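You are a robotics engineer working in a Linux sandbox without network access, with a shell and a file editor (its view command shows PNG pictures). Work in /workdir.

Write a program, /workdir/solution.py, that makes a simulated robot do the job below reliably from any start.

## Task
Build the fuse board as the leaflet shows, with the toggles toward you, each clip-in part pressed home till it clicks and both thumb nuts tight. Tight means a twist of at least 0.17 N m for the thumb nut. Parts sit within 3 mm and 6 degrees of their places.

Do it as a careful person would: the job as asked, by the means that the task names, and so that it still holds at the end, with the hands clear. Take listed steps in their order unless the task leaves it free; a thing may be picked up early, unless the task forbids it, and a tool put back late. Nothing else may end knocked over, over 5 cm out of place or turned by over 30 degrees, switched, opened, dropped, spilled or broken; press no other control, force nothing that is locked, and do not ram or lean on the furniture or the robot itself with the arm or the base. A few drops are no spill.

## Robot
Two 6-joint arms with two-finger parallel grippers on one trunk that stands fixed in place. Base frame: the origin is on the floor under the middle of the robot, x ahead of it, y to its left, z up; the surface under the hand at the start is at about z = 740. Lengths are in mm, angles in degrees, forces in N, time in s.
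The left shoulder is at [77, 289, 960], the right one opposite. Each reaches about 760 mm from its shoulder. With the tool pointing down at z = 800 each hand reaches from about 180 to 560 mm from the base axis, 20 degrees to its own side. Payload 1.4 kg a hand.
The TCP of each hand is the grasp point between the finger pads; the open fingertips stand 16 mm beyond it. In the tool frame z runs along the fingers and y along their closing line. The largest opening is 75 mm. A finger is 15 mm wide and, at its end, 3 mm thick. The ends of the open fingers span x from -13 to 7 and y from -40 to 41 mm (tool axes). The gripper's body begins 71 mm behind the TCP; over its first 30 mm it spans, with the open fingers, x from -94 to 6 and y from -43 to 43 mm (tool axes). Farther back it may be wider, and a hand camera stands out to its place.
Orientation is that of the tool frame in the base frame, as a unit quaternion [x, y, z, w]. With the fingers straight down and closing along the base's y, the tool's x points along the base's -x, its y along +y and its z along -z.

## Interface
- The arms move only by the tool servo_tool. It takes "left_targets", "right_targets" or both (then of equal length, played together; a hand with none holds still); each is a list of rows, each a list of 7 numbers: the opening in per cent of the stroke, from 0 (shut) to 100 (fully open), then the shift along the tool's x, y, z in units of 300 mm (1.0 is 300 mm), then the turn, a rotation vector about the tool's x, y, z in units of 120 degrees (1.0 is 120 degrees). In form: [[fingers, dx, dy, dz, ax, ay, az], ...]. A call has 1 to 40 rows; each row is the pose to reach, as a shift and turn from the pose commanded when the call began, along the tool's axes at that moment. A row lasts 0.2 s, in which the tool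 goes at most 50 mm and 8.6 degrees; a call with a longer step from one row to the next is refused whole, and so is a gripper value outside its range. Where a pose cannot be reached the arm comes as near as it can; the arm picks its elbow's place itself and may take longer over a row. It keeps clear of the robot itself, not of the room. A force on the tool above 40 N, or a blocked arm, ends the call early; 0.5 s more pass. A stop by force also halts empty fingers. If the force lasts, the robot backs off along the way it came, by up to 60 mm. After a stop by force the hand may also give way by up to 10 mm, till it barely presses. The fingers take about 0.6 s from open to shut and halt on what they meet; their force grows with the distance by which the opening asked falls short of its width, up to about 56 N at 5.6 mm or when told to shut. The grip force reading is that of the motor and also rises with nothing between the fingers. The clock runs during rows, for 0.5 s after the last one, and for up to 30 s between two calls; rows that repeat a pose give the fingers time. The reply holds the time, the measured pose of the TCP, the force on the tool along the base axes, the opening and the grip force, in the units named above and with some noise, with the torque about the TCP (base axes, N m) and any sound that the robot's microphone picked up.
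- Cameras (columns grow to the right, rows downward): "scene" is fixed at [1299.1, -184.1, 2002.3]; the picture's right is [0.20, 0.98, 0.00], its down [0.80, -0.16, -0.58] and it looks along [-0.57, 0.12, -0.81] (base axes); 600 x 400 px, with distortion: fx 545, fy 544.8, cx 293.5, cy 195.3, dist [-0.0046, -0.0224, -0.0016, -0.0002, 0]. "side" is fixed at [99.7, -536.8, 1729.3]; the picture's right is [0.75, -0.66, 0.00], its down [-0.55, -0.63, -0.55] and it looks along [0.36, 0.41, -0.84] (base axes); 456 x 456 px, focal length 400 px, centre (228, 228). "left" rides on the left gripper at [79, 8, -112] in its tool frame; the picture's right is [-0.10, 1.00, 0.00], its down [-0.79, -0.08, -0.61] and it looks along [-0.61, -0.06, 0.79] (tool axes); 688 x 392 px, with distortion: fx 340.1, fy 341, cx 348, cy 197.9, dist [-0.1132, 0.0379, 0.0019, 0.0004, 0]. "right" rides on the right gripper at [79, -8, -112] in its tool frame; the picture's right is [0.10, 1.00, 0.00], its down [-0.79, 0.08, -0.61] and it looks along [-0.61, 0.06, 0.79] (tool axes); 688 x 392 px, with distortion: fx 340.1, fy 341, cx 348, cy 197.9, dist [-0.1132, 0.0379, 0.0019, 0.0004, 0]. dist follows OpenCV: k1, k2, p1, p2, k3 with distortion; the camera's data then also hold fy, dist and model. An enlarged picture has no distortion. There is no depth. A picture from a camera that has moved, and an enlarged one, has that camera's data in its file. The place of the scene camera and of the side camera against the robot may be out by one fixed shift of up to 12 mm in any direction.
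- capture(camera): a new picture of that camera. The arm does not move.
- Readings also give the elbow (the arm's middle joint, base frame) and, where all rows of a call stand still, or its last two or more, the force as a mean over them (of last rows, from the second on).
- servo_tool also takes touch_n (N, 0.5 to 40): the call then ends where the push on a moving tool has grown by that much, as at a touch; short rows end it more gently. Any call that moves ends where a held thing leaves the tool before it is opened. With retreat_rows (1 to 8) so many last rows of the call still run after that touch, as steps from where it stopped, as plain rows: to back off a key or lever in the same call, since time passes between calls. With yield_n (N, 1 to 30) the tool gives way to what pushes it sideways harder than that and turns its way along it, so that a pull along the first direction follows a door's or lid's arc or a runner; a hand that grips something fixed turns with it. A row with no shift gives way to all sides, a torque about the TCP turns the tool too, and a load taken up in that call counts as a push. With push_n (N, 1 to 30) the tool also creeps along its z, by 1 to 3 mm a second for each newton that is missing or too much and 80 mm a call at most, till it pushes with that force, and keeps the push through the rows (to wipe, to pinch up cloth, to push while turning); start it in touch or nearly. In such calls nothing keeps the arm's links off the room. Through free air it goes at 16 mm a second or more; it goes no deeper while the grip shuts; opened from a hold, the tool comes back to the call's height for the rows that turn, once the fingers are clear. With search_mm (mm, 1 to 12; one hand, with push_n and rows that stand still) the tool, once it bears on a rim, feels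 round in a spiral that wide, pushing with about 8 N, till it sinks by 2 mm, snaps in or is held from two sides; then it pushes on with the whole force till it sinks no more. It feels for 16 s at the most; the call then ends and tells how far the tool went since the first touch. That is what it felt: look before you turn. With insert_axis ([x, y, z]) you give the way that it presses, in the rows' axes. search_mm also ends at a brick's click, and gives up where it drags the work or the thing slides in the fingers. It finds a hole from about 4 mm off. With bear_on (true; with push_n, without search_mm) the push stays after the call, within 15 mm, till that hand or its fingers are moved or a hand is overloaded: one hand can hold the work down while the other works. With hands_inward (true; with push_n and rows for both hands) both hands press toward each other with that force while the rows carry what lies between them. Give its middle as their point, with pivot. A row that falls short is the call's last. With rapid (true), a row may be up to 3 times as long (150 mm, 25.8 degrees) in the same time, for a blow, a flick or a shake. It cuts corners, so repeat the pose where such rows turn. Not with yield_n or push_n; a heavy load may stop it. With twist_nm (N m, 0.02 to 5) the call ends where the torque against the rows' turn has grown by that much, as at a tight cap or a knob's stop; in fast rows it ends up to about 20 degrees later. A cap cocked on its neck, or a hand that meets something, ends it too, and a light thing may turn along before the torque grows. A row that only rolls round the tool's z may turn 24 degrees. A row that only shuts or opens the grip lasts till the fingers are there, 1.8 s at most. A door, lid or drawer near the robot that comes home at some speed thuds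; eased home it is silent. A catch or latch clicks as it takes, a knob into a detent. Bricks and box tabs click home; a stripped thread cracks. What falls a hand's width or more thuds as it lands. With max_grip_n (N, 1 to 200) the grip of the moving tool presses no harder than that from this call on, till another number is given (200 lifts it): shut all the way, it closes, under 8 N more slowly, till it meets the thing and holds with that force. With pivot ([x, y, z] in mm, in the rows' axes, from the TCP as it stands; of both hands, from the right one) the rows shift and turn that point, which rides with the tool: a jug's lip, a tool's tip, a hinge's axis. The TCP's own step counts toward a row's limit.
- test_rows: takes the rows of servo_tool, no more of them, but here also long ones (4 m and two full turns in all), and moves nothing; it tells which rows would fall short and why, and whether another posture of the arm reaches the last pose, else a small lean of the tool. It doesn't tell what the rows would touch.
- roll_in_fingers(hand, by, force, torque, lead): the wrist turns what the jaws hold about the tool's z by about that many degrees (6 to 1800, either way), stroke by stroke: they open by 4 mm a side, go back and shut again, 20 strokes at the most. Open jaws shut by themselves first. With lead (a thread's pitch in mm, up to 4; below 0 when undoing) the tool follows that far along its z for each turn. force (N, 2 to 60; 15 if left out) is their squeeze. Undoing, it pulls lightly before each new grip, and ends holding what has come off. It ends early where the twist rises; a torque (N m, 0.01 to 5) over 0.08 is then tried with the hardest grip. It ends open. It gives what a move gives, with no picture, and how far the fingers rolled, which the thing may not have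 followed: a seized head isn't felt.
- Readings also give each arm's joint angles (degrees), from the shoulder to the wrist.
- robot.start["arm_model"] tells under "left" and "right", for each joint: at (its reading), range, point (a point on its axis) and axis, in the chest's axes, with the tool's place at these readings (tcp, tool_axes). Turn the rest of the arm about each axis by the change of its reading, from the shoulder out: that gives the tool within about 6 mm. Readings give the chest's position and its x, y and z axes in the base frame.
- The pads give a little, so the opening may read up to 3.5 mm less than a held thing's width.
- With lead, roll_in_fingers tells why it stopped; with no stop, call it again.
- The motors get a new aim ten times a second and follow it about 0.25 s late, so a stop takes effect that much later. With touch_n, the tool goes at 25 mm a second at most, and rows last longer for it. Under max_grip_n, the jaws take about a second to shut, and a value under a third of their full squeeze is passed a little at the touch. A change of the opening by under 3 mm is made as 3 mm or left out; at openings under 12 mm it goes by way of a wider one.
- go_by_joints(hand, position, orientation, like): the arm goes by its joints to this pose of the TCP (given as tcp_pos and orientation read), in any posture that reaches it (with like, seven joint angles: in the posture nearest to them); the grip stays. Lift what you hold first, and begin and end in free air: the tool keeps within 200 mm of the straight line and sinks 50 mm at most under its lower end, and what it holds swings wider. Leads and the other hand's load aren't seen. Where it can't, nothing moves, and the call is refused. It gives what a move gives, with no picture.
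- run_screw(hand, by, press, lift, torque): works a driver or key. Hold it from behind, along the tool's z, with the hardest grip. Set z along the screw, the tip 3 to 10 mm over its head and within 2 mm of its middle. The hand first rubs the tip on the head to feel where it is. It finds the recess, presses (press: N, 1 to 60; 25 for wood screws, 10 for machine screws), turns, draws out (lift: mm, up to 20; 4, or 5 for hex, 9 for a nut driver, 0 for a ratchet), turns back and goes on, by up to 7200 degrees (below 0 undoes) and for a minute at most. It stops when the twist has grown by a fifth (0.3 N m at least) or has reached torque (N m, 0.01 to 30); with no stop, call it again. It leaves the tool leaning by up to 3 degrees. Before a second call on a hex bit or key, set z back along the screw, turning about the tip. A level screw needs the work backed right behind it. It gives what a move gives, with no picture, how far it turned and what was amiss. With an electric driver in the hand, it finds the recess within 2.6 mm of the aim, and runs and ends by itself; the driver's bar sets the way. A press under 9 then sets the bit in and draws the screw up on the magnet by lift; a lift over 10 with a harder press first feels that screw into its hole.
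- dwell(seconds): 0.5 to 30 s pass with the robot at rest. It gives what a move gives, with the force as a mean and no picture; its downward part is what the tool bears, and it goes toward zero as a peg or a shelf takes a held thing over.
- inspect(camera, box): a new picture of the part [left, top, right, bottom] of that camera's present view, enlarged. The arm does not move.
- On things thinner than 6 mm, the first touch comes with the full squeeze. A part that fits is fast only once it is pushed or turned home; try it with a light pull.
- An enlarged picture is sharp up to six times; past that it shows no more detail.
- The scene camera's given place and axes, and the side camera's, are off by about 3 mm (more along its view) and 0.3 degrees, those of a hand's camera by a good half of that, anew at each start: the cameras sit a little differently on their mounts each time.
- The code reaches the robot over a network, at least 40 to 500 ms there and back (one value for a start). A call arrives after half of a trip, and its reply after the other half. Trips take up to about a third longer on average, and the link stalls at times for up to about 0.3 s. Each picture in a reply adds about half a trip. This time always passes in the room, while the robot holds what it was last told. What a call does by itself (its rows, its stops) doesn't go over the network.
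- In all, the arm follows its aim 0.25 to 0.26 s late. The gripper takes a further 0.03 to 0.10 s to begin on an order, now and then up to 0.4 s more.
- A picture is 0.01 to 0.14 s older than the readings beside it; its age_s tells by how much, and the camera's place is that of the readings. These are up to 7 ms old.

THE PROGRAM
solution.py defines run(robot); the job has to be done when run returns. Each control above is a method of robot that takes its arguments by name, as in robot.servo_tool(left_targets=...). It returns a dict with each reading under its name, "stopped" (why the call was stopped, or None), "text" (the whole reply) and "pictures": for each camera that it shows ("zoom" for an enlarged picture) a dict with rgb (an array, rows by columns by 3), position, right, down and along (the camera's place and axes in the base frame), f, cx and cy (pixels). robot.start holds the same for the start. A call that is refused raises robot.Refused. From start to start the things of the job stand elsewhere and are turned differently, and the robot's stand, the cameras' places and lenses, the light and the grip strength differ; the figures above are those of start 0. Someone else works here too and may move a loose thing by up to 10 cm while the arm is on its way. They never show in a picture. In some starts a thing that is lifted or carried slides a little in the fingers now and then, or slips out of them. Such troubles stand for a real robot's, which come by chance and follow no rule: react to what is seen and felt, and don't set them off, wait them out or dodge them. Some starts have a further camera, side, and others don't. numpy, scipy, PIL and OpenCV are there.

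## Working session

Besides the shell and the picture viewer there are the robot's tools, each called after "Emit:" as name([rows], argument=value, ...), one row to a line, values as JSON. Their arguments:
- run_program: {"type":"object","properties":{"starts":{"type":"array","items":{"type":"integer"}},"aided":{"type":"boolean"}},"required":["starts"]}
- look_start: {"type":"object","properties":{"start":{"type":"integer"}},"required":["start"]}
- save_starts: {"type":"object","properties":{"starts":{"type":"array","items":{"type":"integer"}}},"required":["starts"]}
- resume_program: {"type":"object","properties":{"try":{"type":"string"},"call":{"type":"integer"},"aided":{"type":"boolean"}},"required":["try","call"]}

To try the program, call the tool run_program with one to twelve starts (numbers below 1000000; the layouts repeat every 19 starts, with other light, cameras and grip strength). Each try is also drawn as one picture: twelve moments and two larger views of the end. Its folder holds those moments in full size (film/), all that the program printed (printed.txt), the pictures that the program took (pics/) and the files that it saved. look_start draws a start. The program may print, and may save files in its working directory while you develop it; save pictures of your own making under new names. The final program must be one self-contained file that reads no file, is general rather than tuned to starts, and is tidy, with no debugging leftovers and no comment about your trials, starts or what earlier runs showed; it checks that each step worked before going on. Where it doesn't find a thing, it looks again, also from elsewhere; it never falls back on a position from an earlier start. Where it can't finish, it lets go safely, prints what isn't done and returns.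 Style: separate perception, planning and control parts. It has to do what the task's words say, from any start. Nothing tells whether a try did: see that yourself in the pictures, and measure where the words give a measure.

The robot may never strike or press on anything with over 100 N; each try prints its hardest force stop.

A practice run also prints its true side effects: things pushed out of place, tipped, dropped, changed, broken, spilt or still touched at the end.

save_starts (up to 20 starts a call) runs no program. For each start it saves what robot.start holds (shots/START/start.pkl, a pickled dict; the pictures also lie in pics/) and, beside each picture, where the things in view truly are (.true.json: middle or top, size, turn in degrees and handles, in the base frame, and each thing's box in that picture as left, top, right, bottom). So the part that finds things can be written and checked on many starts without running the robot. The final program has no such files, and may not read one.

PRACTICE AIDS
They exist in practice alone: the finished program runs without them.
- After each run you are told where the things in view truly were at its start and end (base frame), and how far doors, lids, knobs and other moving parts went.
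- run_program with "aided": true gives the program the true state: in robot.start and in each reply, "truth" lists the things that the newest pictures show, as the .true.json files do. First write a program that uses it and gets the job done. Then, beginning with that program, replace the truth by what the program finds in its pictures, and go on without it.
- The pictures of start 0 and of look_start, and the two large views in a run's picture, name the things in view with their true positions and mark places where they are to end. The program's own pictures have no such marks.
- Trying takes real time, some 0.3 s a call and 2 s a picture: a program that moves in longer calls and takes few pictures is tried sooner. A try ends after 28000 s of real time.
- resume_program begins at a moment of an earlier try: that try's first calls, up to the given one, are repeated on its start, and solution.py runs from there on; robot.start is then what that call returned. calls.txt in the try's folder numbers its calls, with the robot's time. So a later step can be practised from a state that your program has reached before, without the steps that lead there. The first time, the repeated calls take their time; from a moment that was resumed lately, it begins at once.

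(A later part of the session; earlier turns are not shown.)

```bash
cd /workdir; cat src/50_survey.py; cat dev/hooks.py dev/exp12.py dev/tail.py dev/sum.sh
```

```text
# ======================================================================================
# Perception: finding things by their colours in many pictures at once
# ======================================================================================

LEVELS = 60
UNSEEN = LEVELS ** 3
LEAST_MATCH = .3


def colour_features(rgb):
    """Brightness, redness and blueness of balanced colours."""
    logs = np.log(rgb + .06)
    return np.stack([logs.mean(-1), logs[..., 0] - logs[..., 1], logs[..., 2] - logs[..., 1]], -1)


def colour_codes(rgb):
    return np.minimum(np.sqrt(rgb) * 36, LEVELS - 1).astype(np.int32) @ np.array([LEVELS ** 2, LEVELS, 1], np.int32)


@functools.cache
def agreements():
    """For each paint and each quantised colour, how well they agree compared with the best paint."""
    colours = colour_features(((np.indices((LEVELS,) * 3).reshape(3, -1).T + .5) / 36) ** 2)
    likelihoods = []
    for mean, spread in zip(colour_features(PALETTE), PAINT_SPREADS):
        axes = rot_x(heading(mean[1:] + (.05, -.08)))
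        likelihoods.append((1 + norm((colours - mean) @ axes / spread) ** 2 / 6) ** -4.5 / spread.prod() ** .5)
    likelihoods = np.array(likelihoods) * np.where(np.isin(range(len(PALETTE)), (WOOD, WHITE)), 2.5, 1)[:, None]
    return np.c_[np.sqrt(likelihoods / likelihoods.max(0)), np.zeros(len(PALETTE))].astype(np.float32)


def wood_balance(colours):
    """The gains that give the table top, which most of these colours come from, its usual colour."""
    warmth = (colours[:, 0] + 1.) / (colours[:, 2] + 1.)
    return PALETTE[WOOD] / (np.median(colours[warmth >= np.median(warmth)], 0) + 1)


class Swatch:
    """A view's quantised colours, without the places that known things cover."""

    def __init__(self, view, known=()):
        self.view, self.codes = view, colour_codes(cv2.GaussianBlur(view.raw, (0, 0), .7) * view.balance.astype(np.float32))
        self.codes[view.valid == 0] = UNSEEN
        self.hide([*view.blockers, *known])

    def hide(self, things):
        for shape, frame in things:
            for solid in shape.solids:
                corners = apply(frame, solid.corners)
                if apply(inverse(self.view.frame), corners)[:, 2].min() > 15:
                    outline = cv2.convexHull(np.round(self.view.project(corners)).astype(np.int32))
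                    cv2.fillConvexPoly(self.codes, outline, UNSEEN)

    def at(self, points):
        pixels = np.clip(self.view.project(points) + .5, 0, np.array(self.codes.shape[::-1]) - 1).astype(int)
        return self.codes[pixels[..., 1], pixels[..., 0]]


SIGHTS = rot_z(np.arange(16) * 22.5) @ rot_y(np.arange(5)[:, None] * 15 + 7.5) @ Z


class Template:
    """Painted points on a kind of part as it lies and in the air round it, and from where each can be seen."""

    def __init__(self, kind, rest):
        self.kind, self.rest = kind, rest
        random, shape = np.random.default_rng(0), Shape([solid.moved(rest) for solid in kind.shape.solids])
        eyes = shape.middle + 1500 * SIGHTS.reshape(-1, 3)
        hits = []
        for eye in eyes[::5]:
            rays = unit(random.uniform(shape.low, shape.high, (600, 3)) - eye)
            distance, paint, normal = shape.trace(eye, rays)
            hit = np.isfinite(distance)
            hits.append(np.c_[eye + distance[hit, None] * rays[hit], normal[hit], paint[hit]])
        hits = random.permutation(np.vstack(hits))
        paints = [paint for paint in np.unique(hits[:, 6]).astype(int) if paint == kind.key or np.mean(hits[:, 6] == paint) > .06]
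        self.marks = [self.mark(shape, hits[hits[:, 6] == paint], paint) for paint in paints]
        groups = [hits[hits[:, 6] == paint][:24 if paint == kind.key and len(paints) > 1 else 48] for paint in paints]
        points, normals, _ = np.split(np.vstack(groups), (3, 6), 1)
        facing = [(shape.trace(eye, unit(points - eye))[0] > norm(points - eye) - .5) * np.sum(normals * unit(eye - points), 1) for eye in eyes]
        air, gap = random.uniform(shape.low - [15, 15, 0], shape.high + [15, 15, 0], (4000, 3)), 4 + shape.radius / 30
        air = air[np.abs(shape.gaps(air, 30) - gap - 1) < 1][:80]
        lines = air + np.multiply.outer(np.linspace(-1.5, 1.5, 31) * shape.radius, SIGHTS.reshape(-1, 1, 3))
        clear = shape.gaps(lines.reshape(-1, 3), gap).reshape(lines.shape[:3]).min(0) > gap - 1
        self.points, self.weights = np.vstack([points, air]), np.c_[np.maximum(facing, 0), clear].reshape(*SIGHTS.shape[:2], -1)
        sizes = [len(group) for group in groups + [air]]
        self.paints, self.groups = np.repeat(paints + [WOOD], sizes), np.repeat(np.eye(len(sizes)), sizes, 0)
        self.unseen_shares = np.array([.5 if np.mean(hits[:, 6] == paint) < .3 else .2 for paint in paints] + [.5])
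        self.emphasis = [.5 if paint in (BRASS, STEEL) and paint != kind.key else 1 for paint in paints] + [1]

    @staticmethod
    def mark(shape, hits, paint):
        """The middle and the size of the largest patch of a paint."""
        patches = [hits[Shape([solid]).gaps(hits[:, :3], 9) < 8, :3] for solid in shape.solids if solid.paint == paint]
        patch = max(patches, key=len)
        return paint, np.median(patch, 0), max(4, np.sqrt(patch[:, :2].std(0).prod()))

    def shares(self, swatches, frames):
        """For some poses on the table, how much of each paint agrees with the pictures and how much is seen."""
        points = apply(frames, self.points)
        agreed, seen = np.zeros((2, *points.shape[:2]))
        for swatch in swatches:
            near = np.nonzero(swatch.view.covers(swatch.view.project(frames[:, :3, 3])) | (self.kind.shape.radius > 80))[0]
            codes = swatch.at(points[near])
            x, y, z = unit(apply(inverse(frames[near]), swatch.view.frame[None, :3, 3])[:, 0]).T
            steep, round_about = np.degrees(np.arccos(z)) // 15, np.round(heading((x, y)) / 22.5) % 16
            weights = self.weights[np.minimum(steep, 4).astype(int), round_about.astype(int)] * (codes != UNSEEN)
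            agreed[near] += weights * agreements()[self.paints, codes]
            seen[near] += weights
        return agreed @ self.groups, seen @ self.groups

    def scores(self, swatches, places):
        """How well each place (x, y and yaw) suits the pictures, from zero to one."""
        agreed, seen = self.shares(swatches, table_poses(places.reshape(-1, 3)))
        logs = np.log((agreed + 4 * self.unseen_shares) / (seen + 4))
        return np.exp(np.average(logs, 1, self.emphasis)).reshape(places.shape[:-1])

    def seeds(self, swatches, area, known):
        """Places, at all yaws, that put a patch of paint where the pictures show most of it."""
        yaws = np.arange(0, 360, 15) if len(self.kind.twins) < 3 else np.zeros(1)
        places = []
        for paint, middle, size in self.marks:
            grid = np.stack(np.meshgrid(*(np.arange(*limits, size / 1.5) for limits in area), TABLE + middle[2], indexing='ij'), -1)[:, :, 0]
            codes = np.array([swatch.at(grid) for swatch in swatches])
            share = agreements()[paint, codes].sum(0) / ((codes != UNSEEN).sum(0) + .5 + len(swatches) / 20)
            share = cv2.GaussianBlur(share, (0, 0), 1.2)
            peaks = share == cv2.dilate(share, np.ones((5, 5)))
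            peaks[peaks] = gaps(grid[peaks] * [1, 1, 0] + (TABLE + 8) * Z, known, 1) > 0
            spots = grid[peaks][np.argsort(-share[peaks])[:12], :2]
            places.append(np.dstack([spots[:, None] - (rot_z(yaws) @ middle)[:, :2], np.tile(yaws, (len(spots), 1))]))
        return np.vstack(places)

    def refine(self, swatches, places, area):
        """The best few of some places after a random descent from each, and their scores."""
        random = np.random.default_rng(0)
        spread = np.array([3 + self.kind.shape.radius / 8] * 2 + [10])
        for shrink in .75 ** np.arange(7):
            trials = places[:, None] + random.normal(size=(len(places), 24, 3)) * spread * shrink * (np.arange(24) > 0)[:, None]
            trials[..., :2] = np.clip(trials[..., :2], *area.T)
            scores = self.scores(swatches, trials)
            kept = np.argsort(-scores.max(1))[:max(6, len(places) - 3)]
            places, scores = trials[kept, scores[kept].argmax(1)], scores[kept].max(1)
        return places, scores

    def search(self, swatches, area, known):
        """The best poses for the part in an area, with their scores. The best are also tried the other way round."""
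        area = area + np.array([1, -1]) * min(self.kind.shape.radius / 2, 45)
        places = self.seeds(swatches, area, known)
        scores = self.scores(swatches, places)
        best = np.argsort(-scores.max(1))[:6, None]
        places, scores = self.refine(swatches, places[best, np.argsort(-scores, 1)[best[:, 0], :3]].reshape(-1, 3), area)
        if not self.kind.round:
            turned = [places[:3] + np.c_[2 * (rot_z(places[:3, 2]) @ middle)[:, :2], [180] * 3] for _, middle, _ in self.marks]
            places, scores = self.refine(swatches, np.vstack([places, *turned]), area)
        return list(zip(scores, table_poses(places) @ self.rest))


def table_poses(places):
    return pose(rot_z(places[:, 2]), np.c_[places[:, :2], np.full(len(places), TABLE)])


@functools.cache
def templates_of(kind):
    return [Template(kind, rest) for rest in kind.rests]


def distance_between(kind, first, second):
    """How far a part's corners go from one pose to another, or to one that looks the same."""
    return norm(apply(first @ kind.twins, kind.hull.corners) - apply(second, kind.hull.corners)).max(1).min()


def flat_spread(doubt, turn):
    return doubt, doubt, .1, .1, .1, turn


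def key_share(view, kind, frame, others):
    """How much of a part's telling paint shows where it should; a half where none of it can be seen."""
    pixels = view.project(apply(frame, kind.key_points))
    _, paint, _, owner = view.trace([(kind.shape, frame), *others, *view.blockers], pixels)
    pixels = np.unique(np.round(pixels[(paint == kind.key) & (owner == 0) & view.covers(pixels)] / 2).astype(int) * 2, axis=0)
    return (agreements()[kind.key, colour_codes(view.lookup(view.raw, pixels) * view.balance)].sum() + 4) / (len(pixels) + 8)


def find_board(view):
    """The best fit of the board anywhere in front of the robot."""
    fits = [fit_pose([view], BOARD, pose(rot_z(-90), (x, y, TABLE)), flat_spread(18, 4), count=200)
            for x in range(440, 570, 40) for y in range(-180, 181, 45)]
    best = max(fits, key=lambda fit: fit.score)
    return fit_pose([view], BOARD, best.frame, (4, 4, 4, .5, .5, 1))


def find_leaflet(views, board):
    """The leaflet stands behind the board and faces the robot."""
    fits = [fit_pose(views, LEAFLET.shape, board @ shift(x, y, 0), flat_spread(22, 5), count=50)
            for x in range(-150, 151, 50) for y in (180, 225, 270)]
    return max(fits, key=lambda fit: fit.score).frame


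class Survey:
    """Pictures of the table, in which parts are looked for one after the other."""

    def __init__(self, views, known):
        self.known = list(known)
        self.swatches = [Swatch(view, known) for view in views]

    def best_views(self, shape, frame, count):
        points = apply(frame, shape.corners[::len(shape.corners) // 16 + 1])
        sizes = [np.mean(swatch.at(points) != UNSEEN) ** 3 * swatch.view.f / norm(swatch.view.frame[:3, 3] - frame[:3, 3])
                 for swatch in self.swatches]
        return [self.swatches[index].view for index in np.argsort(sizes)[::-1][:count] if sizes[index] > .2 * max(sizes)]

    def find(self, kind, area):
        """The score and pose of the best match for a kind of part in an area."""
        matches = []
        for score, frame in sorted((match for template in templates_of(kind) for match in template.search(self.swatches, area, self.known)),
                                   key=lambda match: -match[0]):
            if all(distance_between(kind, frame, other) > 9 for _, other, _ in matches) and self.has_room(kind, frame):
                if not matches or (score > .7 * matches[0][0] and len(matches) < 4):
                    doubt = flat_spread(3 + kind.shape.radius / 15, 6)
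                    fit = fit_pose(self.best_views(kind.shape, frame, 4), kind.shape, frame, doubt, self.known, count=100)
                    matches.append((score, frame, fit))
        scored = [(score * np.sqrt(fit.score), fit.frame) for score, _, fit in matches if self.has_room(kind, fit.frame)]
        return max(scored, key=lambda match: match[0], default=(0, None))

    def has_room(self, kind, frame):
        room = gaps(apply(frame, np.vstack([kind.hull.middle, kind.skin])), self.known, 1)
        return room[0] > 0 and room.min() > -5

    def accept(self, kind, frame):
        self.known.append((kind.hull, frame))
        for swatch in self.swatches:
            swatch.hide([(kind.hull, frame)])

    def find_all(self, kinds, area):
        """Find one part for each entry of a list of kinds, the large ones first."""
        found = []
        for _, alike in itertools.groupby(sorted(kinds, key=lambda kind: -kind.shape.radius), lambda kind: kind.shape.radius):
            alike, matches = list(alike), {}
            while alike:
                for kind in set(alike) - set(matches):
                    matches[kind] = self.find(kind, area)
                kind = max(matches, key=lambda kind: matches[kind][0])
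                score, frame = matches.pop(kind)
                alike.remove(kind)
                if score > LEAST_MATCH:
                    found.append((kind, frame, score))
                    self.accept(kind, frame)
                    matches = {kind: match for kind, match in matches.items() if match[0] > .55 and self.has_room(kind, match[1])}
        return found


# ---------------- development hooks ----------------
import pickle,time,sys,traceback,re
np.set_printoptions(precision=1,suppress=True,linewidth=220)
_DBG=open('dbg.txt','w',buffering=1)
def dbg(*a): print(*a,file=_DBG)
LOG=[];STATE={'n':0,'calls':0,'truth':{}}
def dump(view):
    return dict(png=cv2.imencode('.png',view.raw)[1],f=view.f,centre=view.centre,valid=cv2.imencode('.png',view.valid)[1],frame=view.frame,balance=view.balance.copy(),size=view.size,margin=view.margin,
                blockers=[([(s.paint,s.corners) for s in sh.solids],fr) for sh,fr in view.blockers],name=view.camera)
def overlay(view,things,tag,others=()):
    im=np.clip(view.raw[...,::-1]*view.balance[::-1]*115,0,255).astype('u1')
    for (shape,frame),col in zip(things,[(0,0,255),(0,255,0),(255,0,255)]*9):
        try: o=Outline(view,shape,frame,others)
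        except Exception: continue
        for p in o.pixels: cv2.circle(im,tuple(np.round(p*16).astype(int)),10,col,-1,cv2.LINE_AA,4)
    STATE['n']+=1;cv2.putText(im,tag,(4,im.shape[0]-6),0,.5,(0,255,255),1);cv2.imwrite('v%03d.jpg'%STATE['n'],im);return 'v%03d'%STATE['n']
def wrap(cls,name,after=None,before=None):
    old=getattr(cls,name) if not isinstance(cls,dict) else cls[name]
    def new(*a,**k):
        pre=before(*a,**k) if before else None
        r=old(*a,**k)
        if after: after(r,pre,*a,**k)
        return r
    if isinstance(cls,dict): cls[name]=new
    else: setattr(cls,name,new)
def save(): pickle.dump(LOG,open('log.pkl','wb'))
class Counting:
    def __init__(s,robot): s.robot=robot;s.start=robot.start;s.Refused=robot.Refused
    def __getattr__(s,n):
        f=getattr(s.robot,n)
        def g(**k):
            STATE['calls']+=1;r=f(**k)
            extra=[l for l in r.get('text','').split('\n') if not re.match(r'(time_s|stops so far|left_|right_|chest|left joints allow|right joints allow)',l) and l.strip()]
            if n not in('capture','inspect') and extra: dbg('      said[%d]'%STATE['calls'],' | '.join(extra)[:300])
            if r.get('truth'): STATE['last']=[t for t in r['truth'] if isinstance(t,dict)]
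            return r
        return g
KN={k.name:k for k,_ in ASSEMBLY}
def checkpoint(scene):
    st=dict(cal=(scene.calibration.first_board,scene.calibration.values,scene.calibration.sightings),leaflet=scene.leaflet,corr=scene.cameras.corrections,bal=scene.cameras.balances,
            wide={n:dump(v) for n,v in scene.cameras.wide.items()},parts=[(p.kind.name,{k:v for k,v in vars(p).items() if k!='kind'}) for p in scene.parts],
            arms=[({k:v for k,v in vars(a).items() if k not in('robot','calibration','friction','held','reply')},vars(a.friction),a.held and scene.parts.index(a.held)) for a in scene.arms])
    pickle.dump(st,open('ck%d.pkl'%STATE['calls'],'wb'));dbg('CHECKPOINT',STATE['calls'],'t',max(a.reply['time_s'] for a in scene.arms))
def undump(d):
    v=View.__new__(View);v.raw=cv2.imdecode(d['png'],1);v.valid=cv2.imdecode(d['valid'],0);v.slopes={}
    for k in ('f','centre','frame','balance','size','margin'): setattr(v,k,d[k])
    v.camera=v.name=d['name'];v.blockers=[(Shape([Solid(p,*np.split(c,2)) for p,c in sh]),fr) for sh,fr in d['blockers']];return v
def restore(robot,blob,calls):
    import base64,zlib
    st=pickle.loads(zlib.decompress(base64.b85decode(blob)));scene=Scene.__new__(Scene);C=scene.calibration=Calibration(st['cal'][0]);C.values,C.sightings=st['cal'][1:];C.refit()
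    scene.leaflet=st['leaflet'];scene.parts=[Part(KN[n],**d) for n,d in st['parts']];scene.arms=[]
    for d,fr,h in st['arms']:
        a=Arm.__new__(Arm);a.push=np.zeros(6);vars(a).update(d);a.robot=robot;a.calibration=C;a.friction=Friction();a.clicks=0;'widening' in fr and vars(a.friction).update(fr);a.held=None if h is None else scene.parts[h];a.reply={'time_s':0};scene.arms.append(a)
    c=scene.cameras=Cameras.__new__(Cameras);c.robot=robot;c.arms={a.name:a for a in scene.arms};c.wide={n:undump(d) for n,d in st['wide'].items()};c.fixed=[n for n in c.wide if n not in c.arms];c.corrections=st['corr'];c.balances=st['bal']
    STATE['calls']=calls;return scene
def r2(a): return np.round(a,2).tolist()
VERB=1
def _fol(r,pre,self,path,speed=FAST,*a,**k):
    if VERB>1: dbg('      follow',self.name[0],speed,'miss',r2(self.joints-path[-1]),self.tool[:3,3]-self.model.tool(path[-1])[:3,3])
wrap(Arm,'follow',_fol)
wrap(Arm,'settle',lambda r,pre,self,tool,*a,**k: dbg('    settle',(STATE['calls']-pre)//2,untwist(inverse(tool)@self.tool)),lambda *a,**k:STATE['calls'])
wrap(Arm,'grip',lambda r,pre,self,*a,**k: dbg('    grip',self.name,a,self.width,self.reply[self.name+'_gripper_force']))
wrap(Handler,'reach',lambda r,pre,arm,hover,goal,*a: dbg('    reach',untwist(inverse(goal)@arm.tool),'q',arm.joints.round()));Handler.reach=staticmethod(Handler.reach)
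def _m(r,pre,self,view,part,frame,spread,pivot=None):
    P=pivot if pivot is not None else shift(part.middle)
    v=overlay(view,[(part.kind.shape,r.frame)],part.kind.name,self.scenery(part))
    if VERB: dbg('      match',view.camera,'%.2f n%d'%(r.score,r.points),untwist(inverse(P)@r.frame@inverse(frame)@P),v)
wrap(Scene,'match',_m)
def true_middle(part):
    c=[t for t in STATE.get('last',[]) if part.kind.name.split()[-1] in t['name'] and part.kind.name.split()[0] in t['name']]
    if c:
        t=min(c,key=lambda t:norm(t['centre']-part.middle));return 'TRUE-est %s tilt %s yaw %s'%(t['centre']-part.middle,t.get('tilt'),t.get('yaw'))
wrap(Scene,'refit_held',lambda r,pre,self,arm,views: dbg('    refit',untwist(inverse(arm.hold)@pre),true_middle(arm.held)),lambda self,arm,views:arm.hold)
wrap(Scene,'register',lambda r,pre,self,arm: dbg('    register',untwist(inverse(arm.tool)@arm.model.base@inverse(pre)@arm.tool),overlay(r,[(BOARD,self.board)],'board',self.scenery()[1:])),lambda self,arm:arm.model.base)
wrap(Scene,'overview',lambda r,pre,self: STATE.__setitem__('views',r))
def _ts(r,pre,self,*a,**k):
    pickle.dump([('survey',dump(v)) for v in STATE['views']]+[('board',self.board,self.calibration.values)],open('survey%d.pkl'%STATE['calls'],'wb'))
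    dbg('stock',[(p.kind.name[:2]+p.kind.name.split()[-1][:2],*p.middle[:2].round().astype(int).tolist()) for p in self.parts if not p.seated])
wrap(Scene,'take_stock',_ts)
FR=open('fric.txt','w',buffering=1)
def _fl(self,path,speed=FAST,opening=None,free=True,push=None,**k): return self.aims_along(path,speed)[1]*free
wrap(Arm,'follow',lambda r,pre,self,path,speed=FAST,*a,**k: pre.any() and print(self.side,speed,[k for k,_ in ASSEMBLY].index(self.held.kind) if self.held else -1,*r2(self.joints),*pre,*r2(self.aim-self.motors),*r2(self.joints-path[-1]),*r2(self.burden(self.joints)/(self.held.kind.weight if self.held else 1)),file=FR),_fl)
def _pl(self,m,p):
    pre=STATE.get('cpu',0);STATE['cpu']=time.process_time()
    if m: dbg('MOVE',p.kind.name,m.arm.name,m.action,'%.1f'%m.cost,'at',p.middle[:2].round(),'grip',m.grip.tools[:3,3],m.grip.tools[:3,2],m.grip.tools[:3,0],m.grip.widths,'goal',m.goal[:3,3],'%.0fs'%(time.process_time()-pre))
wrap(Job,'carry_out',None,_pl)
wrap(Scene,'search',lambda r,pre,self,part: dbg('    search',part.kind.name,pre.round(),'->',part.middle.round(),part.frame[2,:3].round(1),true_middle(part)),lambda self,part:part.middle)
wrap(Job,'recover',lambda r,pre,self,t: checkpoint(self.scene),lambda self,t: dbg('TROUBLE',t,[(f.name,f.lineno) for f in traceback.extract_tb(t.__traceback__)][1:] if VERB>1 else [f.name for f in traceback.extract_tb(t.__traceback__) if f.name!='new'][1:]))
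wrap(Job,'install',None,lambda self,kind,seat:(checkpoint(self.scene),dbg('STEP',[i for i,(k,s) in enumerate(ASSEMBLY) if s is seat][0],kind.name)))
def off(arm):
    A=STATE['seat'];return untwist(inverse(pose(A[0],A[1][:3,3]))@arm.tool@inverse(arm.hold)@inverse(A[1])@pose(A[0],A[1][:3,3]))
def _en(self,arm,seat): STATE['seat']=(self.scene.board[:3,:3],self.scene.board@seat);checkpoint(self.scene)
wrap(Handler,'enter',lambda r,pre,self,arm,seat: STATE.pop('seat') and None,_en)
wrap(Arm,'move',lambda r,pre,self,*a,**k: 'seat' in STATE and self.held and dbg('    at',off(self),self.reply[self.name+'_ft_force'],self.joints.round() if not 'push' in k else ''))
wrap(Handler,'look_at_held',lambda r,pre,self,arm,*a: 'seat' in STATE and dbg('    measured',off(arm)))
wrap(Arm,'anchor',None,lambda self: dbg('    anchor',self.reply.get(self.name+'_ft_force'),'clicks',self.clicks))
def _sn(self,arm,stroke): STATE['seat']=(self.scene.board[:3,:3],stroke[0]);checkpoint(self.scene);dbg('    stroke',len(stroke)*5)
wrap(Handler,'start_nut',lambda r,pre,self,arm,stroke: STATE.pop('seat') and None,_sn)
wrap(Handler,'tighten',lambda r,pre,self,arm,tools: dbg('    tighten',r))
wrap(Handler,'take_again',None,lambda arm,tools: dbg('    again',arm.torque,arm.width,arm.reply[arm.name+'_ft_force'],(arm.tool@inverse(arm.hold))[2,3].round(1)));Handler.take_again=staticmethod(Handler.take_again)
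def _so(r,pre,self,arm,seat):
    v=self.cameras.take(arm.name);fit=fit_pose([v],NUT.shape,self.scene.board@seat,(.5,.5,3,.1,.1,.1),self.scene.scenery(pre));dbg('    nut seen',(inverse(self.scene.board@seat)@fit.frame)[:3,3],fit.score,overlay(v,[(NUT.shape,fit.frame)],'n'))
wrap(Handler,'screw_on',_so,lambda self,arm,seat:arm.held)
def run(robot):
    robot=Counting(robot)
    if 'BLOB' in globals(): scene=restore(robot,BLOB,CALLS)
    else: scene=Scene(robot);scene.calibrate();scene.take_stock();checkpoint(scene)
    job=Job(scene)
    if -1 in STEPS: job.fetch_early()
    for i,(kind,seat) in enumerate(ASSEMBLY):
        if i in STEPS: job.install(kind,seat)
    checkpoint(scene)
    for arm in scene.arms: scene.park(arm)
_run=run
def run(robot):
    try: _run(robot)
    except Exception: dbg('FAILED',traceback.format_exc()[-500:])
    import resource;dbg('END rss',resource.getrusage(0).ru_maxrss//1024,'cpu %.0f'%time.process_time())
#!/bin/bash
# sum.sh RUN : per start, only the troubles with the move before each
for d in /workdir/runs/$1_*; do echo "== $(basename $d) $(grep -h '^END' $d/dbg.txt) side=$(ls $d/pics | grep -c side)"; python3 - $d/dbg.txt ${2:-14} <<'P'
import sys,re
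out=[];move=ck=None;L=open(sys.argv[1]).read().split('\n')
for i,l in enumerate(L):
    if l.startswith('CHECK'): ck=l.split()[1]
    if l.startswith('MOVE'): move=re.sub(r' grip.*goal',' ->',l)[5:].rsplit(' ',1)[0];move=re.sub(r' +',' ',move)
    if l.startswith('TROUBLE'):
        t=l[8:].split(" ['");out.append('  ck%s %s | %s @%s'%(ck,move,t[0][:90],'>'.join(re.findall(r"\w+",t[-1])[1:4])))
    if l.startswith('FAILED'): out.append('  FAILED ck%s '%ck+[x for x in L[i:] if x and not x.startswith('END')][-1][-150:])
n=int(sys.argv[2]);print('\n'.join(out if len(out)<=n else out[:n-3]+['  ... %d more'%(len(out)-n)]+out[-3:]))
P
done
```

```bash
cd /workdir; cat src/30_vision.py src/40_calibration.py
```

```text
# ======================================================================================
# Perception: pictures, and fitting a shape's edges to them
# ======================================================================================

EDGE_CONTRAST = .1


def opponent(rgb):
    """Brightness and two colour differences."""
    return rgb @ np.array([[1 / 3, 1.2, -.6], [1 / 3, -1.2, -.6], [1 / 3, 0, 1.2]], np.float32)


class View:
    """A picture without distortion, with the pose of its camera and whatever blocks its sight."""

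    def __init__(self, picture):
        rgb, self.f = picture['rgb'], picture['f']
        self.centre = np.array([picture['cx'], picture['cy']]) - .5
        self.valid = np.ones(rgb.shape[:2], np.uint8)
        self.size = np.array(rgb.shape[1::-1])
        self.margin = self.size // 24 * ('dist' in picture)
        if 'dist' in picture:
            lens = np.array([[self.f, 0, self.centre[0]], [0, picture.get('fy', self.f), self.centre[1]], [0, 0, 1]])
            self.centre = self.centre + self.margin
            ideal = np.array([[self.f, 0, self.centre[0]], [0, self.f, self.centre[1]], [0, 0, 1]])
            size = (self.size + 2 * self.margin).tolist()
            maps = cv2.initUndistortRectifyMap(lens, np.asarray(picture['dist']), None, ideal, size, cv2.CV_32FC1)
            rgb = cv2.remap(rgb, *maps, cv2.INTER_CUBIC, borderMode=cv2.BORDER_REPLICATE)
            self.valid = cv2.remap(self.valid, *maps, cv2.INTER_NEAREST)
        self.valid = cv2.erode(self.valid, np.ones((5, 5), np.uint8), borderValue=0)
        axes = np.c_[picture['right'], picture['down'], picture['along']]
        self.raw, self.frame = rgb, pose(Rotation.from_matrix(axes).as_matrix(), picture['position'])
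        self.camera, self.balance = None, np.full(3, .01)
        self.blockers = []
        self.slopes = {}

    def project(self, points):
        local = apply(inverse(self.frame), points)
        return local[..., :2] / np.maximum(local[..., 2:], 1) * self.f + self.centre

    def rays(self, pixels):
        flat = (np.asarray(pixels) - self.centre) / self.f
        return unit(np.concatenate([flat, np.ones_like(flat[..., :1])], -1) @ self.frame[:3, :3].T)

    def on_plane(self, pixels, height):
        rays = self.rays(pixels)
        return self.frame[:3, 3] + rays * (height - self.frame[2, 3]) / np.minimum(rays[..., 2:], -1e-3)

    def box_round(self, points, closest=4):
        """The box of the picture that shows these points, enlarged so many times at most."""
        pixels = self.project(points) - self.margin
        middle, size = (pixels.max(0) + pixels.min(0)) / 2, np.ptp(pixels, axis=0)
        half = self.size / 2 * np.clip(np.max(size / self.size), 1 / closest, 1)
        middle = np.clip(middle, half, self.size - half)
        return [round(edge) for edge in (*(middle - half), *(middle + half))]

    def covers(self, pixels):
        return self.lookup(self.valid, pixels, cv2.INTER_NEAREST) > 0

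    def colours(self, points):
        pixels = self.project(points)
        return self.lookup(self.raw, pixels[self.covers(pixels)])

    @staticmethod
    def lookup(image, pixels, method=cv2.INTER_LINEAR):
        pixels = np.asarray(pixels, np.float32)
        count = pixels.size // 2
        grid = np.resize(pixels, (count // 512 + 1, 512, 2))
        values = cv2.remap(image, grid, None, method).reshape(-1, *image.shape[2:])
        return values[:count].reshape(pixels.shape[:-1] + image.shape[2:])

    def gradients(self, blur):
        if blur not in self.slopes:
            smooth = cv2.GaussianBlur(opponent((self.raw * self.balance).astype(np.float32)), (0, 0), blur)
            self.slopes[blur] = [cv2.Scharr(smooth, -1, *order, scale=np.hypot(blur, 1) * 2.5 / 32) for order in ((1, 0), (0, 1))]
        return self.slopes[blur]

    def trace(self, things, pixels):
        """Distance, paint, normal and index of the nearest of some placed shapes along each pixel's ray."""
        rays = self.rays(pixels)
        best = [np.full(len(rays), np.inf), np.zeros(len(rays), int), np.zeros((len(rays), 3)), np.full(len(rays), -1)]
        for index, (shape, frame) in enumerate(things):
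            eye, local = apply(inverse(frame), self.frame[:3, 3]), rays @ frame[:3, :3]
            offset = shape.middle - eye
            near = np.nonzero(offset @ offset - (local @ offset) ** 2 < shape.radius ** 2)[0]
            if len(near):
                distance, paint, normal = shape.trace(eye, local[near])
                nearer = distance < best[0][near]
                for store, values in zip(best, (distance, paint, normal, np.full(len(near), index))):
                    store[near[nearer]] = values[nearer]
        return best


class Outline:
    """Points on the edges of a placed shape that a view shows, and the contrast expected there."""

    def __init__(self, view, shape, frame, others=(), count=400, backdrop=WOOD):
        eye = apply(inverse(frame), view.frame[:3, 3])
        tails, heads = shape.corners[shape.ends[:, 0]], shape.corners[shape.ends[:, 1]]
        facing = np.einsum('nkc,nc->nk', shape.sides, eye - tails) > 0
        sharp = np.sum(shape.sides[:, 0] * shape.sides[:, 1], 1) < .88
        spans = view.project(apply(frame, heads)) - view.project(apply(frame, tails))
        lengths = np.minimum(norm(spans), 900) * ((facing.any(1) & sharp) | (facing[:, 0] != facing[:, 1]))
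        total = np.cumsum(lengths)
        marks = np.arange(.5, total[-1], max(2, total[-1] / count / 2))
        edge = np.searchsorted(total, marks)
        share = 1 - (total[edge] - marks) / lengths[edge]
        points = tails[edge] + share[:, None] * (heads - tails)[edge]
        pixels = view.project(apply(frame, points))
        normals = unit(spans[edge]) @ [[0, 1], [-1, 0]]
        things = [(shape, frame), *others, *view.blockers]
        seen = view.trace(things, np.vstack([pixels, pixels - 1.2 * normals, pixels + 1.2 * normals]))
        distance, paint, face, owner = (np.split(values, 3) for values in seen)
        depth = norm(points - eye)
        paints = [np.where(owner[k] < 0, backdrop, paint[k]) for k in (1, 2)]
        step = np.abs(np.minimum(distance[1], 1e4) - np.minimum(distance[2], 1e4)) > 4 + 12 * depth / view.f
        crease = (np.sum(face[1] * face[2], 1) < .88) | step
        hidden = distance[0] < depth - .3
        for k in (1, 2):
            hidden |= (owner[k] > 0) & (distance[k] < depth - 6)
        keep = ~hidden & view.covers(pixels) & ((paints[0] != paints[1]) | crease)
        self.view, self.edge, self.share = view, edge[keep], share[keep]
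        self.points, self.pixels, self.normals = points[keep], pixels[keep], normals[keep]
        self.contrast = opponent(PALETTE[paints[1][keep]] - PALETTE[paints[0][keep]])
        self.weights = np.where(norm(self.contrast) > 0, 1, .5)

    def motion(self, frame, pivot):
        """How far each point moves across its edge, in pixels, per unit of a twist in the pivot's frame."""
        local = apply(inverse(self.view.frame) @ frame, self.points)
        across = np.c_[self.normals, -np.sum(self.normals * local[:, :2], 1) / local[:, 2]] * self.view.f / local[:, 2:]
        across = across @ (inverse(self.view.frame) @ pivot)[:3, :3]
        return np.c_[across, np.radians(np.cross(apply(inverse(pivot) @ frame, self.points), across))]

    def responses(self, reach, blur):
        """How well the picture shows each edge at offsets from -reach to reach steps of one blur."""
        offsets = np.arange(-reach, reach + 1) * blur
        pixels = self.pixels[:, None] + offsets[:, None] * self.normals[:, None]
        gx, gy = (self.view.lookup(image, pixels) for image in self.view.gradients(blur))
        nx, ny = self.normals[:, 0, None, None], self.normals[:, 1, None, None]
        across, along = gx * nx + gy * ny, norm(gy * nx - gx * ny)
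        size = norm(across)
        agreement = np.einsum('nkc,nc->nk', across, unit(self.contrast)) / (size + 1e-6)
        agreement[norm(self.contrast) == 0] = 1
        return size * np.clip(1 - (along / (size + 1e-6)) ** 2, 0, 1) * np.clip(.5 + agreement, 0, 1)

    def candidates(self, reach, blur):
        """Offsets in pixels and strengths of the picture's edges near each point."""
        response = self.responses(reach + 1, blur)
        before, here, after = response[:, :-2], response[:, 1:-1], response[:, 2:]
        peak = (here > before) & (here >= after)
        fraction = np.where(peak, (before - after) / np.minimum(2 * (before + after - 2 * here), -1e-9), 0)
        return (np.arange(-reach, reach + 1) + fraction) * blur, peak * here ** 2 / (here ** 2 + EDGE_CONTRAST ** 2)


@dataclass
class Fit:
    """A fitted pose, the share of its edges that the picture shows, and how firmly they hold it."""
    frame: np.ndarray
    score: float
    information: np.ndarray
    points: int


def search_step(outlines, motion, spread, blur):
    """The twist, within a spread, that best lays some outlines on their pictures' edges."""
    reach = 14
    response = np.vstack([outline.responses(reach, blur) for outline in outlines]) ** 2
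    response *= np.concatenate([outline.weights for outline in outlines])[:, None] / (response + (1.5 * EDGE_CONTRAST) ** 2)
    random = np.random.default_rng(0)
    steps = random.normal(size=(3000, 6)) * spread
    for shrink in .35 * .7 ** np.arange(5):
        columns = np.clip(np.round(steps @ motion.T / blur).astype(int) + reach, 0, 2 * reach)
        best = steps[np.argsort(-response[np.arange(len(motion)), columns].sum(1))[:30]]
        steps = np.vstack([best, np.repeat(best, 25, 0) + random.normal(size=(750, 6)) * spread * shrink])
    return best[0]


def fit_pose(views, shape, frame, spread, others=(), pivot=None, count=400, backdrop=WOOD):
    """Lay a shape on some pictures. The spread is the doubt about each shift and turn in the pivot's axes."""
    pivot = shift(apply(frame, shape.middle)) if pivot is None else pivot
    spread, step = np.array(spread, float), np.zeros(6)

    def traced():
        placed = pivot @ twist(step) @ inverse(pivot) @ frame
        outlines = [Outline(view, shape, placed, others, count, backdrop) for view in views]
        return outlines, np.vstack([np.zeros((0, 6))] + [outline.motion(placed, pivot @ shift(step[:3])) for outline in outlines])

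    for doubt in (spread, .3 * spread, .1 * spread):
        outlines, motion = traced()
        pixels = np.sqrt(np.mean((motion * doubt) ** 2) * 6) if len(motion) > 12 else 0
        if pixels < 2.5:
            break
        step += search_step(outlines, motion, doubt, int(np.clip(pixels / 4.5 + 1, 2, 8)))
    for blur, reach in ((2, 4), (1, 5), (1, 3)):
        if len(motion) <= 12:
            return Fit(frame, 0, np.zeros((6, 6)), 0)
        offsets, strengths = map(np.vstack, zip(*(outline.candidates(reach, blur) for outline in outlines)))
        trust = np.concatenate([outline.weights for outline in outlines])
        change = np.zeros(6)
        for width in np.geomspace(reach * blur / 2.5, blur * .8, 8):
            misses = offsets - (motion @ change)[:, None]
            votes = strengths * np.exp(-.5 * (misses / width) ** 2)
            support = votes.sum(1)
            weights = trust * support / (support + .15) * .3 / width ** 2
            information = (motion.T * weights) @ motion
            pull = motion.T @ (weights * (votes * misses).sum(1) / (support + 1e-9)) - (step + change) / spread ** 2
            change += np.linalg.solve(information + np.diag(spread ** -2), pull)
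        step += change
        score, points = np.average(support, weights=trust), len(motion)
        if reach > 3:
            outlines, motion = traced()
    return Fit(pivot @ twist(step) @ inverse(pivot) @ frame, score, information, points)


def doubt_matrix(spread, stretch):
    """The covariance of a twist with a spread along each axis and a further one along some shift."""
    stretch = np.r_[stretch, 0, 0, 0]
    return np.diag(np.square(spread)) + np.outer(stretch, stretch)


def weigh_fits(shape, frame, pivot, doubt, sightings, depth_spread):
    """The likeliest pose from an expected one and some views' fits, which tell little along their lines of sight."""
    information, pull = np.linalg.inv(doubt), np.zeros(6)
    for view, fit in sightings:
        sight = unit(apply(frame, shape.middle) - view.frame[:3, 3]) @ pivot[:3, :3]
        noise = doubt_matrix(np.repeat((.3, .7), 3) * (1 if view.camera in SIDES else 2), depth_spread * sight)
        weight = np.linalg.inv(noise + 4 * np.linalg.inv(fit.information + 1e-4 * np.eye(6)))
        information, pull = information + weight, pull + weight @ untwist(inverse(pivot) @ fit.frame @ inverse(frame) @ pivot)
    return pivot @ twist(np.linalg.solve(information, pull)) @ inverse(pivot) @ frame


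# ======================================================================================
# Perception: where the arms and their cameras truly are
# ======================================================================================

GEAR_PLAY = np.array([.18, .06, .02, .02, .15, .07])
GEAR_GIVE = np.array([0, .027, .08, .34, .55, 0])       # degrees per N m


class ArmModel:
    """An arm as it truly is: with joint offsets, gears that play and give, and errors in its camera's mount and its own."""

    SPREAD = np.r_[.7, .5, .5, 2.5, 1.5, 2.2, [.04] * 6, 1.3, 1.3, 1.4, .12, .12, .12, 1.2, 1.2, .8, .25, .25, .03]

    def __init__(self, side, errors):
        self.side, self.offsets, self.play = side, errors[:6], GEAR_PLAY + errors[6:12]
        self.mount = CAMERA_MOUNTS[side] @ twist(errors[12:18])
        self.limits = JOINT_LIMITS + self.offsets[:, None]
        # The readings are nearly right with the hand pointing down straight ahead of its shoulder.
        ahead = pose(pointing_down(), (400, 300 * side, 970))
        reached = tool_pose(side, solve_joints(side, ahead) + self.offsets)[:3, 3]
        self.usual_base = shift(ahead[:3, 3]) @ twist(errors[18:] + [0, 0, 3, 0, -.89, 0]) @ shift(-reached)
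        self.base = self.usual_base         # set right for the place at hand when the board is seen from close by

    def excess(self, joints, slack):
        """By how much the joints are beyond their readings."""
        return self.offsets - self.play * slack + GEAR_GIVE * weight_torques(self.side, joints)

    def joints(self, motors, slack):
        return motors + self.excess(motors + self.offsets, slack)

    def frames(self, joints):
        return self.base @ arm_frames(self.side, joints)

    def tool(self, joints):
        return self.frames(joints)[..., 6, :, :]

    def solve(self, tools):
        return solve_joints(self.side, inverse(self.base) @ tools)

    def margins(self, joints):
        """How far each joint is from its nearer limit; below zero where there is no posture."""
        return np.nan_to_num(np.minimum(joints - self.limits[:, 0], self.limits[:, 1] - joints), nan=-90)

    def body(self, joints, opening):
        """The placed shapes that make up the arm."""
        frames = self.frames(joints)
        return [(shape, frames[index]) for index, shape in LINK_SHAPES] + [(hand_shape(round(opening)), frames[6])]


class Calibration:
    """The models of both arms and the board's pose that best explain the hands' views of the board."""

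    SPREAD = np.r_[ArmModel.SPREAD, ArmModel.SPREAD, 8, 8, .3, .15, .15, .5]
    SIGHTING_SPREAD = np.array([.32, .32, .36, .12, .1, .07])

    def __init__(self, board):
        self.restart(board)

    def restart(self, board):
        self.first_board = board
        self.values = np.zeros(len(self.SPREAD))
        self.sightings = []
        self.models, self.board = self.unpack(self.values)

    def unpack(self, values):
        models = {side: ArmModel(side, errors) for side, errors in zip((1, -1), np.split(values[:-6], 2))}
        return models, self.first_board @ twist(values[-6:])

    def add(self, side, motors, slack, camera, fit):
        doubt = np.diag(self.SIGHTING_SPREAD ** 2) + 4 * np.linalg.inv(fit.information + 1e-4 * np.eye(6))
        self.sightings.append((side, motors, slack, inverse(camera) @ fit.frame, np.linalg.inv(np.linalg.cholesky(doubt))))
        self.refit()

    def refit(self):
        for _ in range(3):
            misses = self.misses(self.values)
            weights = np.repeat(1 / (1 + np.sum(misses ** 2, 1) / 30), 6) if len(self.sightings) > 6 else 1
            slopes = np.array([(self.misses(self.values + nudge) - misses).ravel() for nudge in np.diag(self.SPREAD * .01)]) * 100
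            pull = (slopes * weights) @ misses.ravel() + self.values / self.SPREAD
            self.values -= np.linalg.solve((slopes * weights) @ slopes.T + np.eye(len(pull)), pull) * self.SPREAD
        self.models, self.board = self.unpack(self.values)

    def misses(self, values):
        (models, board), result = self.unpack(values), []
        for side in {sighting[0] for sighting in self.sightings}:
            _, motors, slack, seen, scale = map(np.array, zip(*(s for s in self.sightings if s[0] == side)))
            model = models[side]
            miss = untwist(inverse(board) @ model.tool(model.joints(motors, slack)) @ model.mount @ seen)
            result.append((scale @ miss[..., None])[..., 0])
        return np.vstack(result)
```

```bash
cd /workdir; sed -n '/^class Faces/,$p' src/20_models.py | cut -c1-190 | grep -v '^$' | grep -n -E 'class |def |^[A-Z_, ]+ = ' ; grep -n -E 'class |def ' src/10_geometry.py; cat dev/off.py dev/resume.py; dev/sum.sh 047 8
```

```text
1:class Faces:
9:class Kind:
21:    def __post_init__(self):
27:    def resting(self, turn):
31:UPRIGHT = np.eye(3)
32:ON_FLANK = [rot_y(90), rot_y(-90)]
33:ALL_ROUND = range(0, 360, 15)
34:def module(name, paint, poles):
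49:def end_stop():
54:def terminal_bar(name, paint):
60:def round_faces(radius, low, high):
62:def grommet():
66:def thumb_nut():
69:def hood():
76:def clear_cover():
79:def leaflet():
84:LEAFLET = leaflet()
85:BLUE_BAR, GREEN_BAR = terminal_bar('blue terminal bar', BLUE), terminal_bar('green terminal bar', GREEN)
86:RED_SWITCH, BLUE_SWITCH = module('red main switch', RED, 2), module('blue safety switch', BLUE, 2)
87:GREEN_BREAKER, ORANGE_BREAKER, BLACK_BREAKER, PURPLE_BREAKER, YELLOW_BREAKER = (
90:END_STOP, GROMMET, NUT, HOOD, COVER = end_stop(), grommet(), thumb_nut(), hood(), clear_cover()
92:RAIL_ROW = ((END_STOP, -95), (RED_SWITCH, -72), (BLUE_SWITCH, -36), (GREEN_BREAKER, -9), (ORANGE_BREAKER, 9),
94:ASSEMBLY = ([(BLUE_BAR, shift(*SOCKETS[BLUE], PLATE)), (GREEN_BAR, shift(*SOCKETS[GREEN], PLATE))]
11:class Trouble(Exception):
15:class Lost(Trouble):
18:    def __init__(self, part, how):
30:def turn_about(axis, angle):
44:def rotation(vector):
48:def rotation_vector(matrix):
52:def pose(turn=np.eye(3), place=(0, 0, 0)):
58:def shift(*offset):
62:def inverse(frame):
67:def apply(frame, points):
72:def twist(step):
77:def untwist(frame):
81:def blend(first, second, share):
85:def norm(vectors):
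89:def unit(vectors):
93:def heading(vector):
97:def angle_between(first, second):
101:def cube_round(point, radius):
105:class Solid:
108:    def __init__(self, paint, bottom, top):
121:    def moved(self, frame):
124:    def skin(self, spacing):
126:        def between(first, second):
136:def prism(paint, outline, axis, low, high):
141:def box(paint, x, y, z):
147:def disc(paint, x, y, radius, z, facets=20, top_radius=None):
153:def collar(paint, x, y, profile, facets=14):
159:def walls(paint, x, y, half_x, half_y, thickness, z):
166:class Shape:
169:    def __init__(self, solids):
185:    def skin(self, spacing):
188:    def gaps(self, points, limit):
196:    def trace(self, eye, rays):
exec(open('/workdir/dev/tools.py').read())
import base64,zlib
_cwd=os.getcwd();os.makedirs('/tmp/off',exist_ok=True);os.chdir('/tmp/off');exec(open('/workdir/dev/hooks.py').read());os.chdir(_cwd)
def ck(path):
    return restore(None,base64.b85encode(zlib.compress(open(path,'rb').read())),0)
import sys,pickle,zlib,base64,numpy as np,cv2
# resume.py runs/NNN/ckN.pkl [python lines] -> dev/blob.py
st=pickle.load(open(sys.argv[1],'rb'))
for d in st['wide'].values(): d['png']=cv2.imencode('.png',np.zeros((4,4,3),'u1'))[1]
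n=int(sys.argv[1].split('ck')[-1][:-4])
open('/workdir/dev/blob.py','w').write('BLOB=%r\nCALLS=%d\n'%(base64.b85encode(zlib.compress(pickle.dumps(st))),n)+'\n'.join(sys.argv[2:])+'\n')
== 047_start124 END rss 584 cpu 209 side=2
  ck281 grommet right seat 3.4 at [ 275. -117.] -> [ 550.7 -161.2 756.9] | the grommet did not click @clip_in
  ck319 grommet right seat 3.1 at [ 550. -159.] -> [ 550.7 -161.2 756.9] | the grommet did not click @clip_in
  ck337 grommet right seat 3.9 at [ 554. -164.] -> [ 550.7 -161.2 756.9] | the grommet did not click @clip_in
  ck443 red main switch right set down 8.7 at [ 668. -319.] -> [ 275. -226. 757.8] | the red main switch does not sit in the fingers as it should @take>look_at_held>refit_held
  ck837 end stop right set down 11.9 at [ 633. -205.] -> [ 305.3 -369.2 744.9] | the end stop is not where it was @take>approach>relocate
== 047_start147  side=2

== 047_start167 END rss 578 cpu 81 side=2
  ck132 green terminal bar right drag 39.5 at [ 786. -429.] -> [ 752.8 -417.3 747. ] | the green terminal bar did not follow the fingers @drag
  ck156 green terminal bar right drag 39.4 at [ 786. -429.] -> [ 753. -417.5 747. ] | the green terminal bar did not follow the fingers @drag
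  ck178 green terminal bar right drag 38.9 at [ 785. -429.] -> [ 751.5 -417.5 747. ] | the green terminal bar did not follow the fingers @drag
  ck199 green terminal bar right drag 38.8 at [ 785. -429.] -> [ 751.3 -417.5 747. ] | the green terminal bar did not follow the fingers @drag
  ck220 green terminal bar right drag 38.8 at [ 784. -429.] -> [ 751.2 -417.6 746.9] | the green terminal bar did not follow the fingers @drag
  ... 1 more
  ck270 green terminal bar right drag 39.8 at [ 788. -431.] -> [ 754.7 -419.3 746.9] | stopped in row 10 (right hand): the force on the tool passed its limit at 40 N (the readin @drag>move>follow
  ck285 green terminal bar right drag 39.9 at [ 787. -429.] -> [ 754. -417.4 746.3] | the green terminal bar lies otherwise than was thought @drag>approach
  FAILED ck289 <run_path>.Trouble: the green terminal bar did not follow the fingers
== 047_start187 END rss 548 cpu 149 side=2
  ck73 blue terminal bar right drag 37.3 at [ 702. -498.] -> [ 650. -459.2 747. ] | the right hand cannot reach a pose @drag>reach>move
  ck344 grommet right seat 3.3 at [ 274. -189.] -> [ 551. -161.1 757.1] | the right hand cannot reach a pose @clip_in>enter>line_up
  ck359 grommet right seat 3.3 at [ 274. -189.] -> [ 551. -161.1 757.1] | no way to move it was found @
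  ck359 grommet right seat 3.3 at [ 274. -189.] -> [ 551. -161.1 757.1] | no way to move it was found @
  ck359 grommet right seat 3.3 at [ 274. -189.] -> [ 551. -161.1 757.1] | no way to move it was found @
  ... 2 more
  ck359 grommet right seat 3.3 at [ 274. -189.] -> [ 551. -161.1 757.1] | no way to move it was found @
  ck359 grommet right seat 3.3 at [ 274. -189.] -> [ 551. -161.1 757.1] | no way to move it was found @
  FAILED ck359 <run_path>.Trouble: no way to move it was found
== 047_start20 END rss 619 cpu 123 side=2
  ck82 end stop right set down 9.4 at [621. -25.] -> [ 535.6 -624.3 744.9] | the end stop is not where it was @set_down>relocate
  ck82 end stop right set down 9.4 at [621. -25.] -> [ 535.6 -624.3 744.9] | the end stop is not to be found @search
  ck336 end stop right set down 9.8 at [ 636. -240.] -> [257.6 264.3 744.9] | the end stop has slipped from the fingers @set_down>hover_over>travel
  ck336 end stop right set down 9.8 at [ 636. -240.] -> [257.6 264.3 744.9] | the left arm fell short @search>travel>follow
  ck354 end stop right set down 9.8 at [ 636. -240.] -> [257.6 264.3 744.9] | the left arm fell short @take_stock>overview>travel
  ... 3 more
  ck354 end stop right set down 9.8 at [ 636. -240.] -> [257.6 264.3 744.9] | the right arm fell short @withdraw>move>follow
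  ck354 end stop right set down 9.8 at [ 636. -240.] -> [257.6 264.3 744.9] | the right arm fell short @withdraw>move>follow
  FAILED ck354 <run_path>.Trouble: the right arm fell short
== 047_start40 END rss 572 cpu 449 side=2
  ck95 None | no way to move it was found @
  ck135 None | no way to move it was found @
  ck175 None | no way to move it was found @
  ck215 None | no way to move it was found @
  ck255 None | no way to move it was found @
  ... 1 more
  ck335 None | no way to move it was found @
  ck375 None | no way to move it was found @
  FAILED ck415 <run_path>.Trouble: no way to move it was found
== 047_start60 END rss 592 cpu 224 side=2
  ck102 blue terminal bar left seat 3.5 at [340. -1.] -> [462.6 46.5 756.8] | the blue terminal bar did not click @clip_in
  ck263 grommet left set down 11.8 at [695. 121.] -> [292.5 193.5 740. ] | the grommet is not where it was @set_down>relocate
  ck728 purple breaker right seat 3.7 at [ 425. -254.] -> [534.8 -62.3 758.5] | the purple breaker has slipped from the fingers @take>lift>move
  ck832 end stop right seat 6.8 at [339. -79.] -> [534.9 -94.3 758.5] | the end stop lies otherwise than was thought @take>approach
  ck892 hood left set down 10.4 at [666. 326.] -> [379.2 280.2 740. ] | the left hand has no straight way in @take>approach>plan_approach
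  ... 5 more
  ck894 hood left set down 10.4 at [666. 326.] -> [379.2 280.2 740. ] | the left hand has no straight way in @take>approach>plan_approach
  ck894 hood left set down 10.4 at [666. 326.] -> [379.2 280.2 740. ] | the left hand has no straight way in @take>approach>plan_approach
  FAILED ck894 <run_path>.Trouble: the left hand has no straight way in
== 047_start80 END rss 581 cpu 119 side=2
  ck104 blue terminal bar right hand over 6.5 at [ 295. -142.] -> [334.9 -8.3 933. ] | the left hand cannot reach a pose @hand_over>posture
  ck121 blue terminal bar right hand over 5.4 at [340. -1.] -> [334.9 -8.3 933. ] | the left hand cannot reach a pose @hand_over>posture
  ck139 blue terminal bar left seat 1.2 at [341. -2.] -> [412.4 -4.4 756.9] | the blue terminal bar did not click @clip_in
  ck270 grommet right seat 4.8 at [289. 126.] -> [552.3 -50.7 756.9] | the grommet did not click @clip_in
  ck305 grommet right seat 4.8 at [289. 126.] -> [552.3 -50.7 756.9] | no way to move it was found @
  ... 4 more
  ck305 grommet right seat 4.8 at [289. 126.] -> [552.3 -50.7 756.9] | no way to move it was found @
  ck305 grommet right seat 4.8 at [289. 126.] -> [552.3 -50.7 756.9] | no way to move it was found @
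  FAILED ck305 <run_path>.Trouble: no way to move it was found
```

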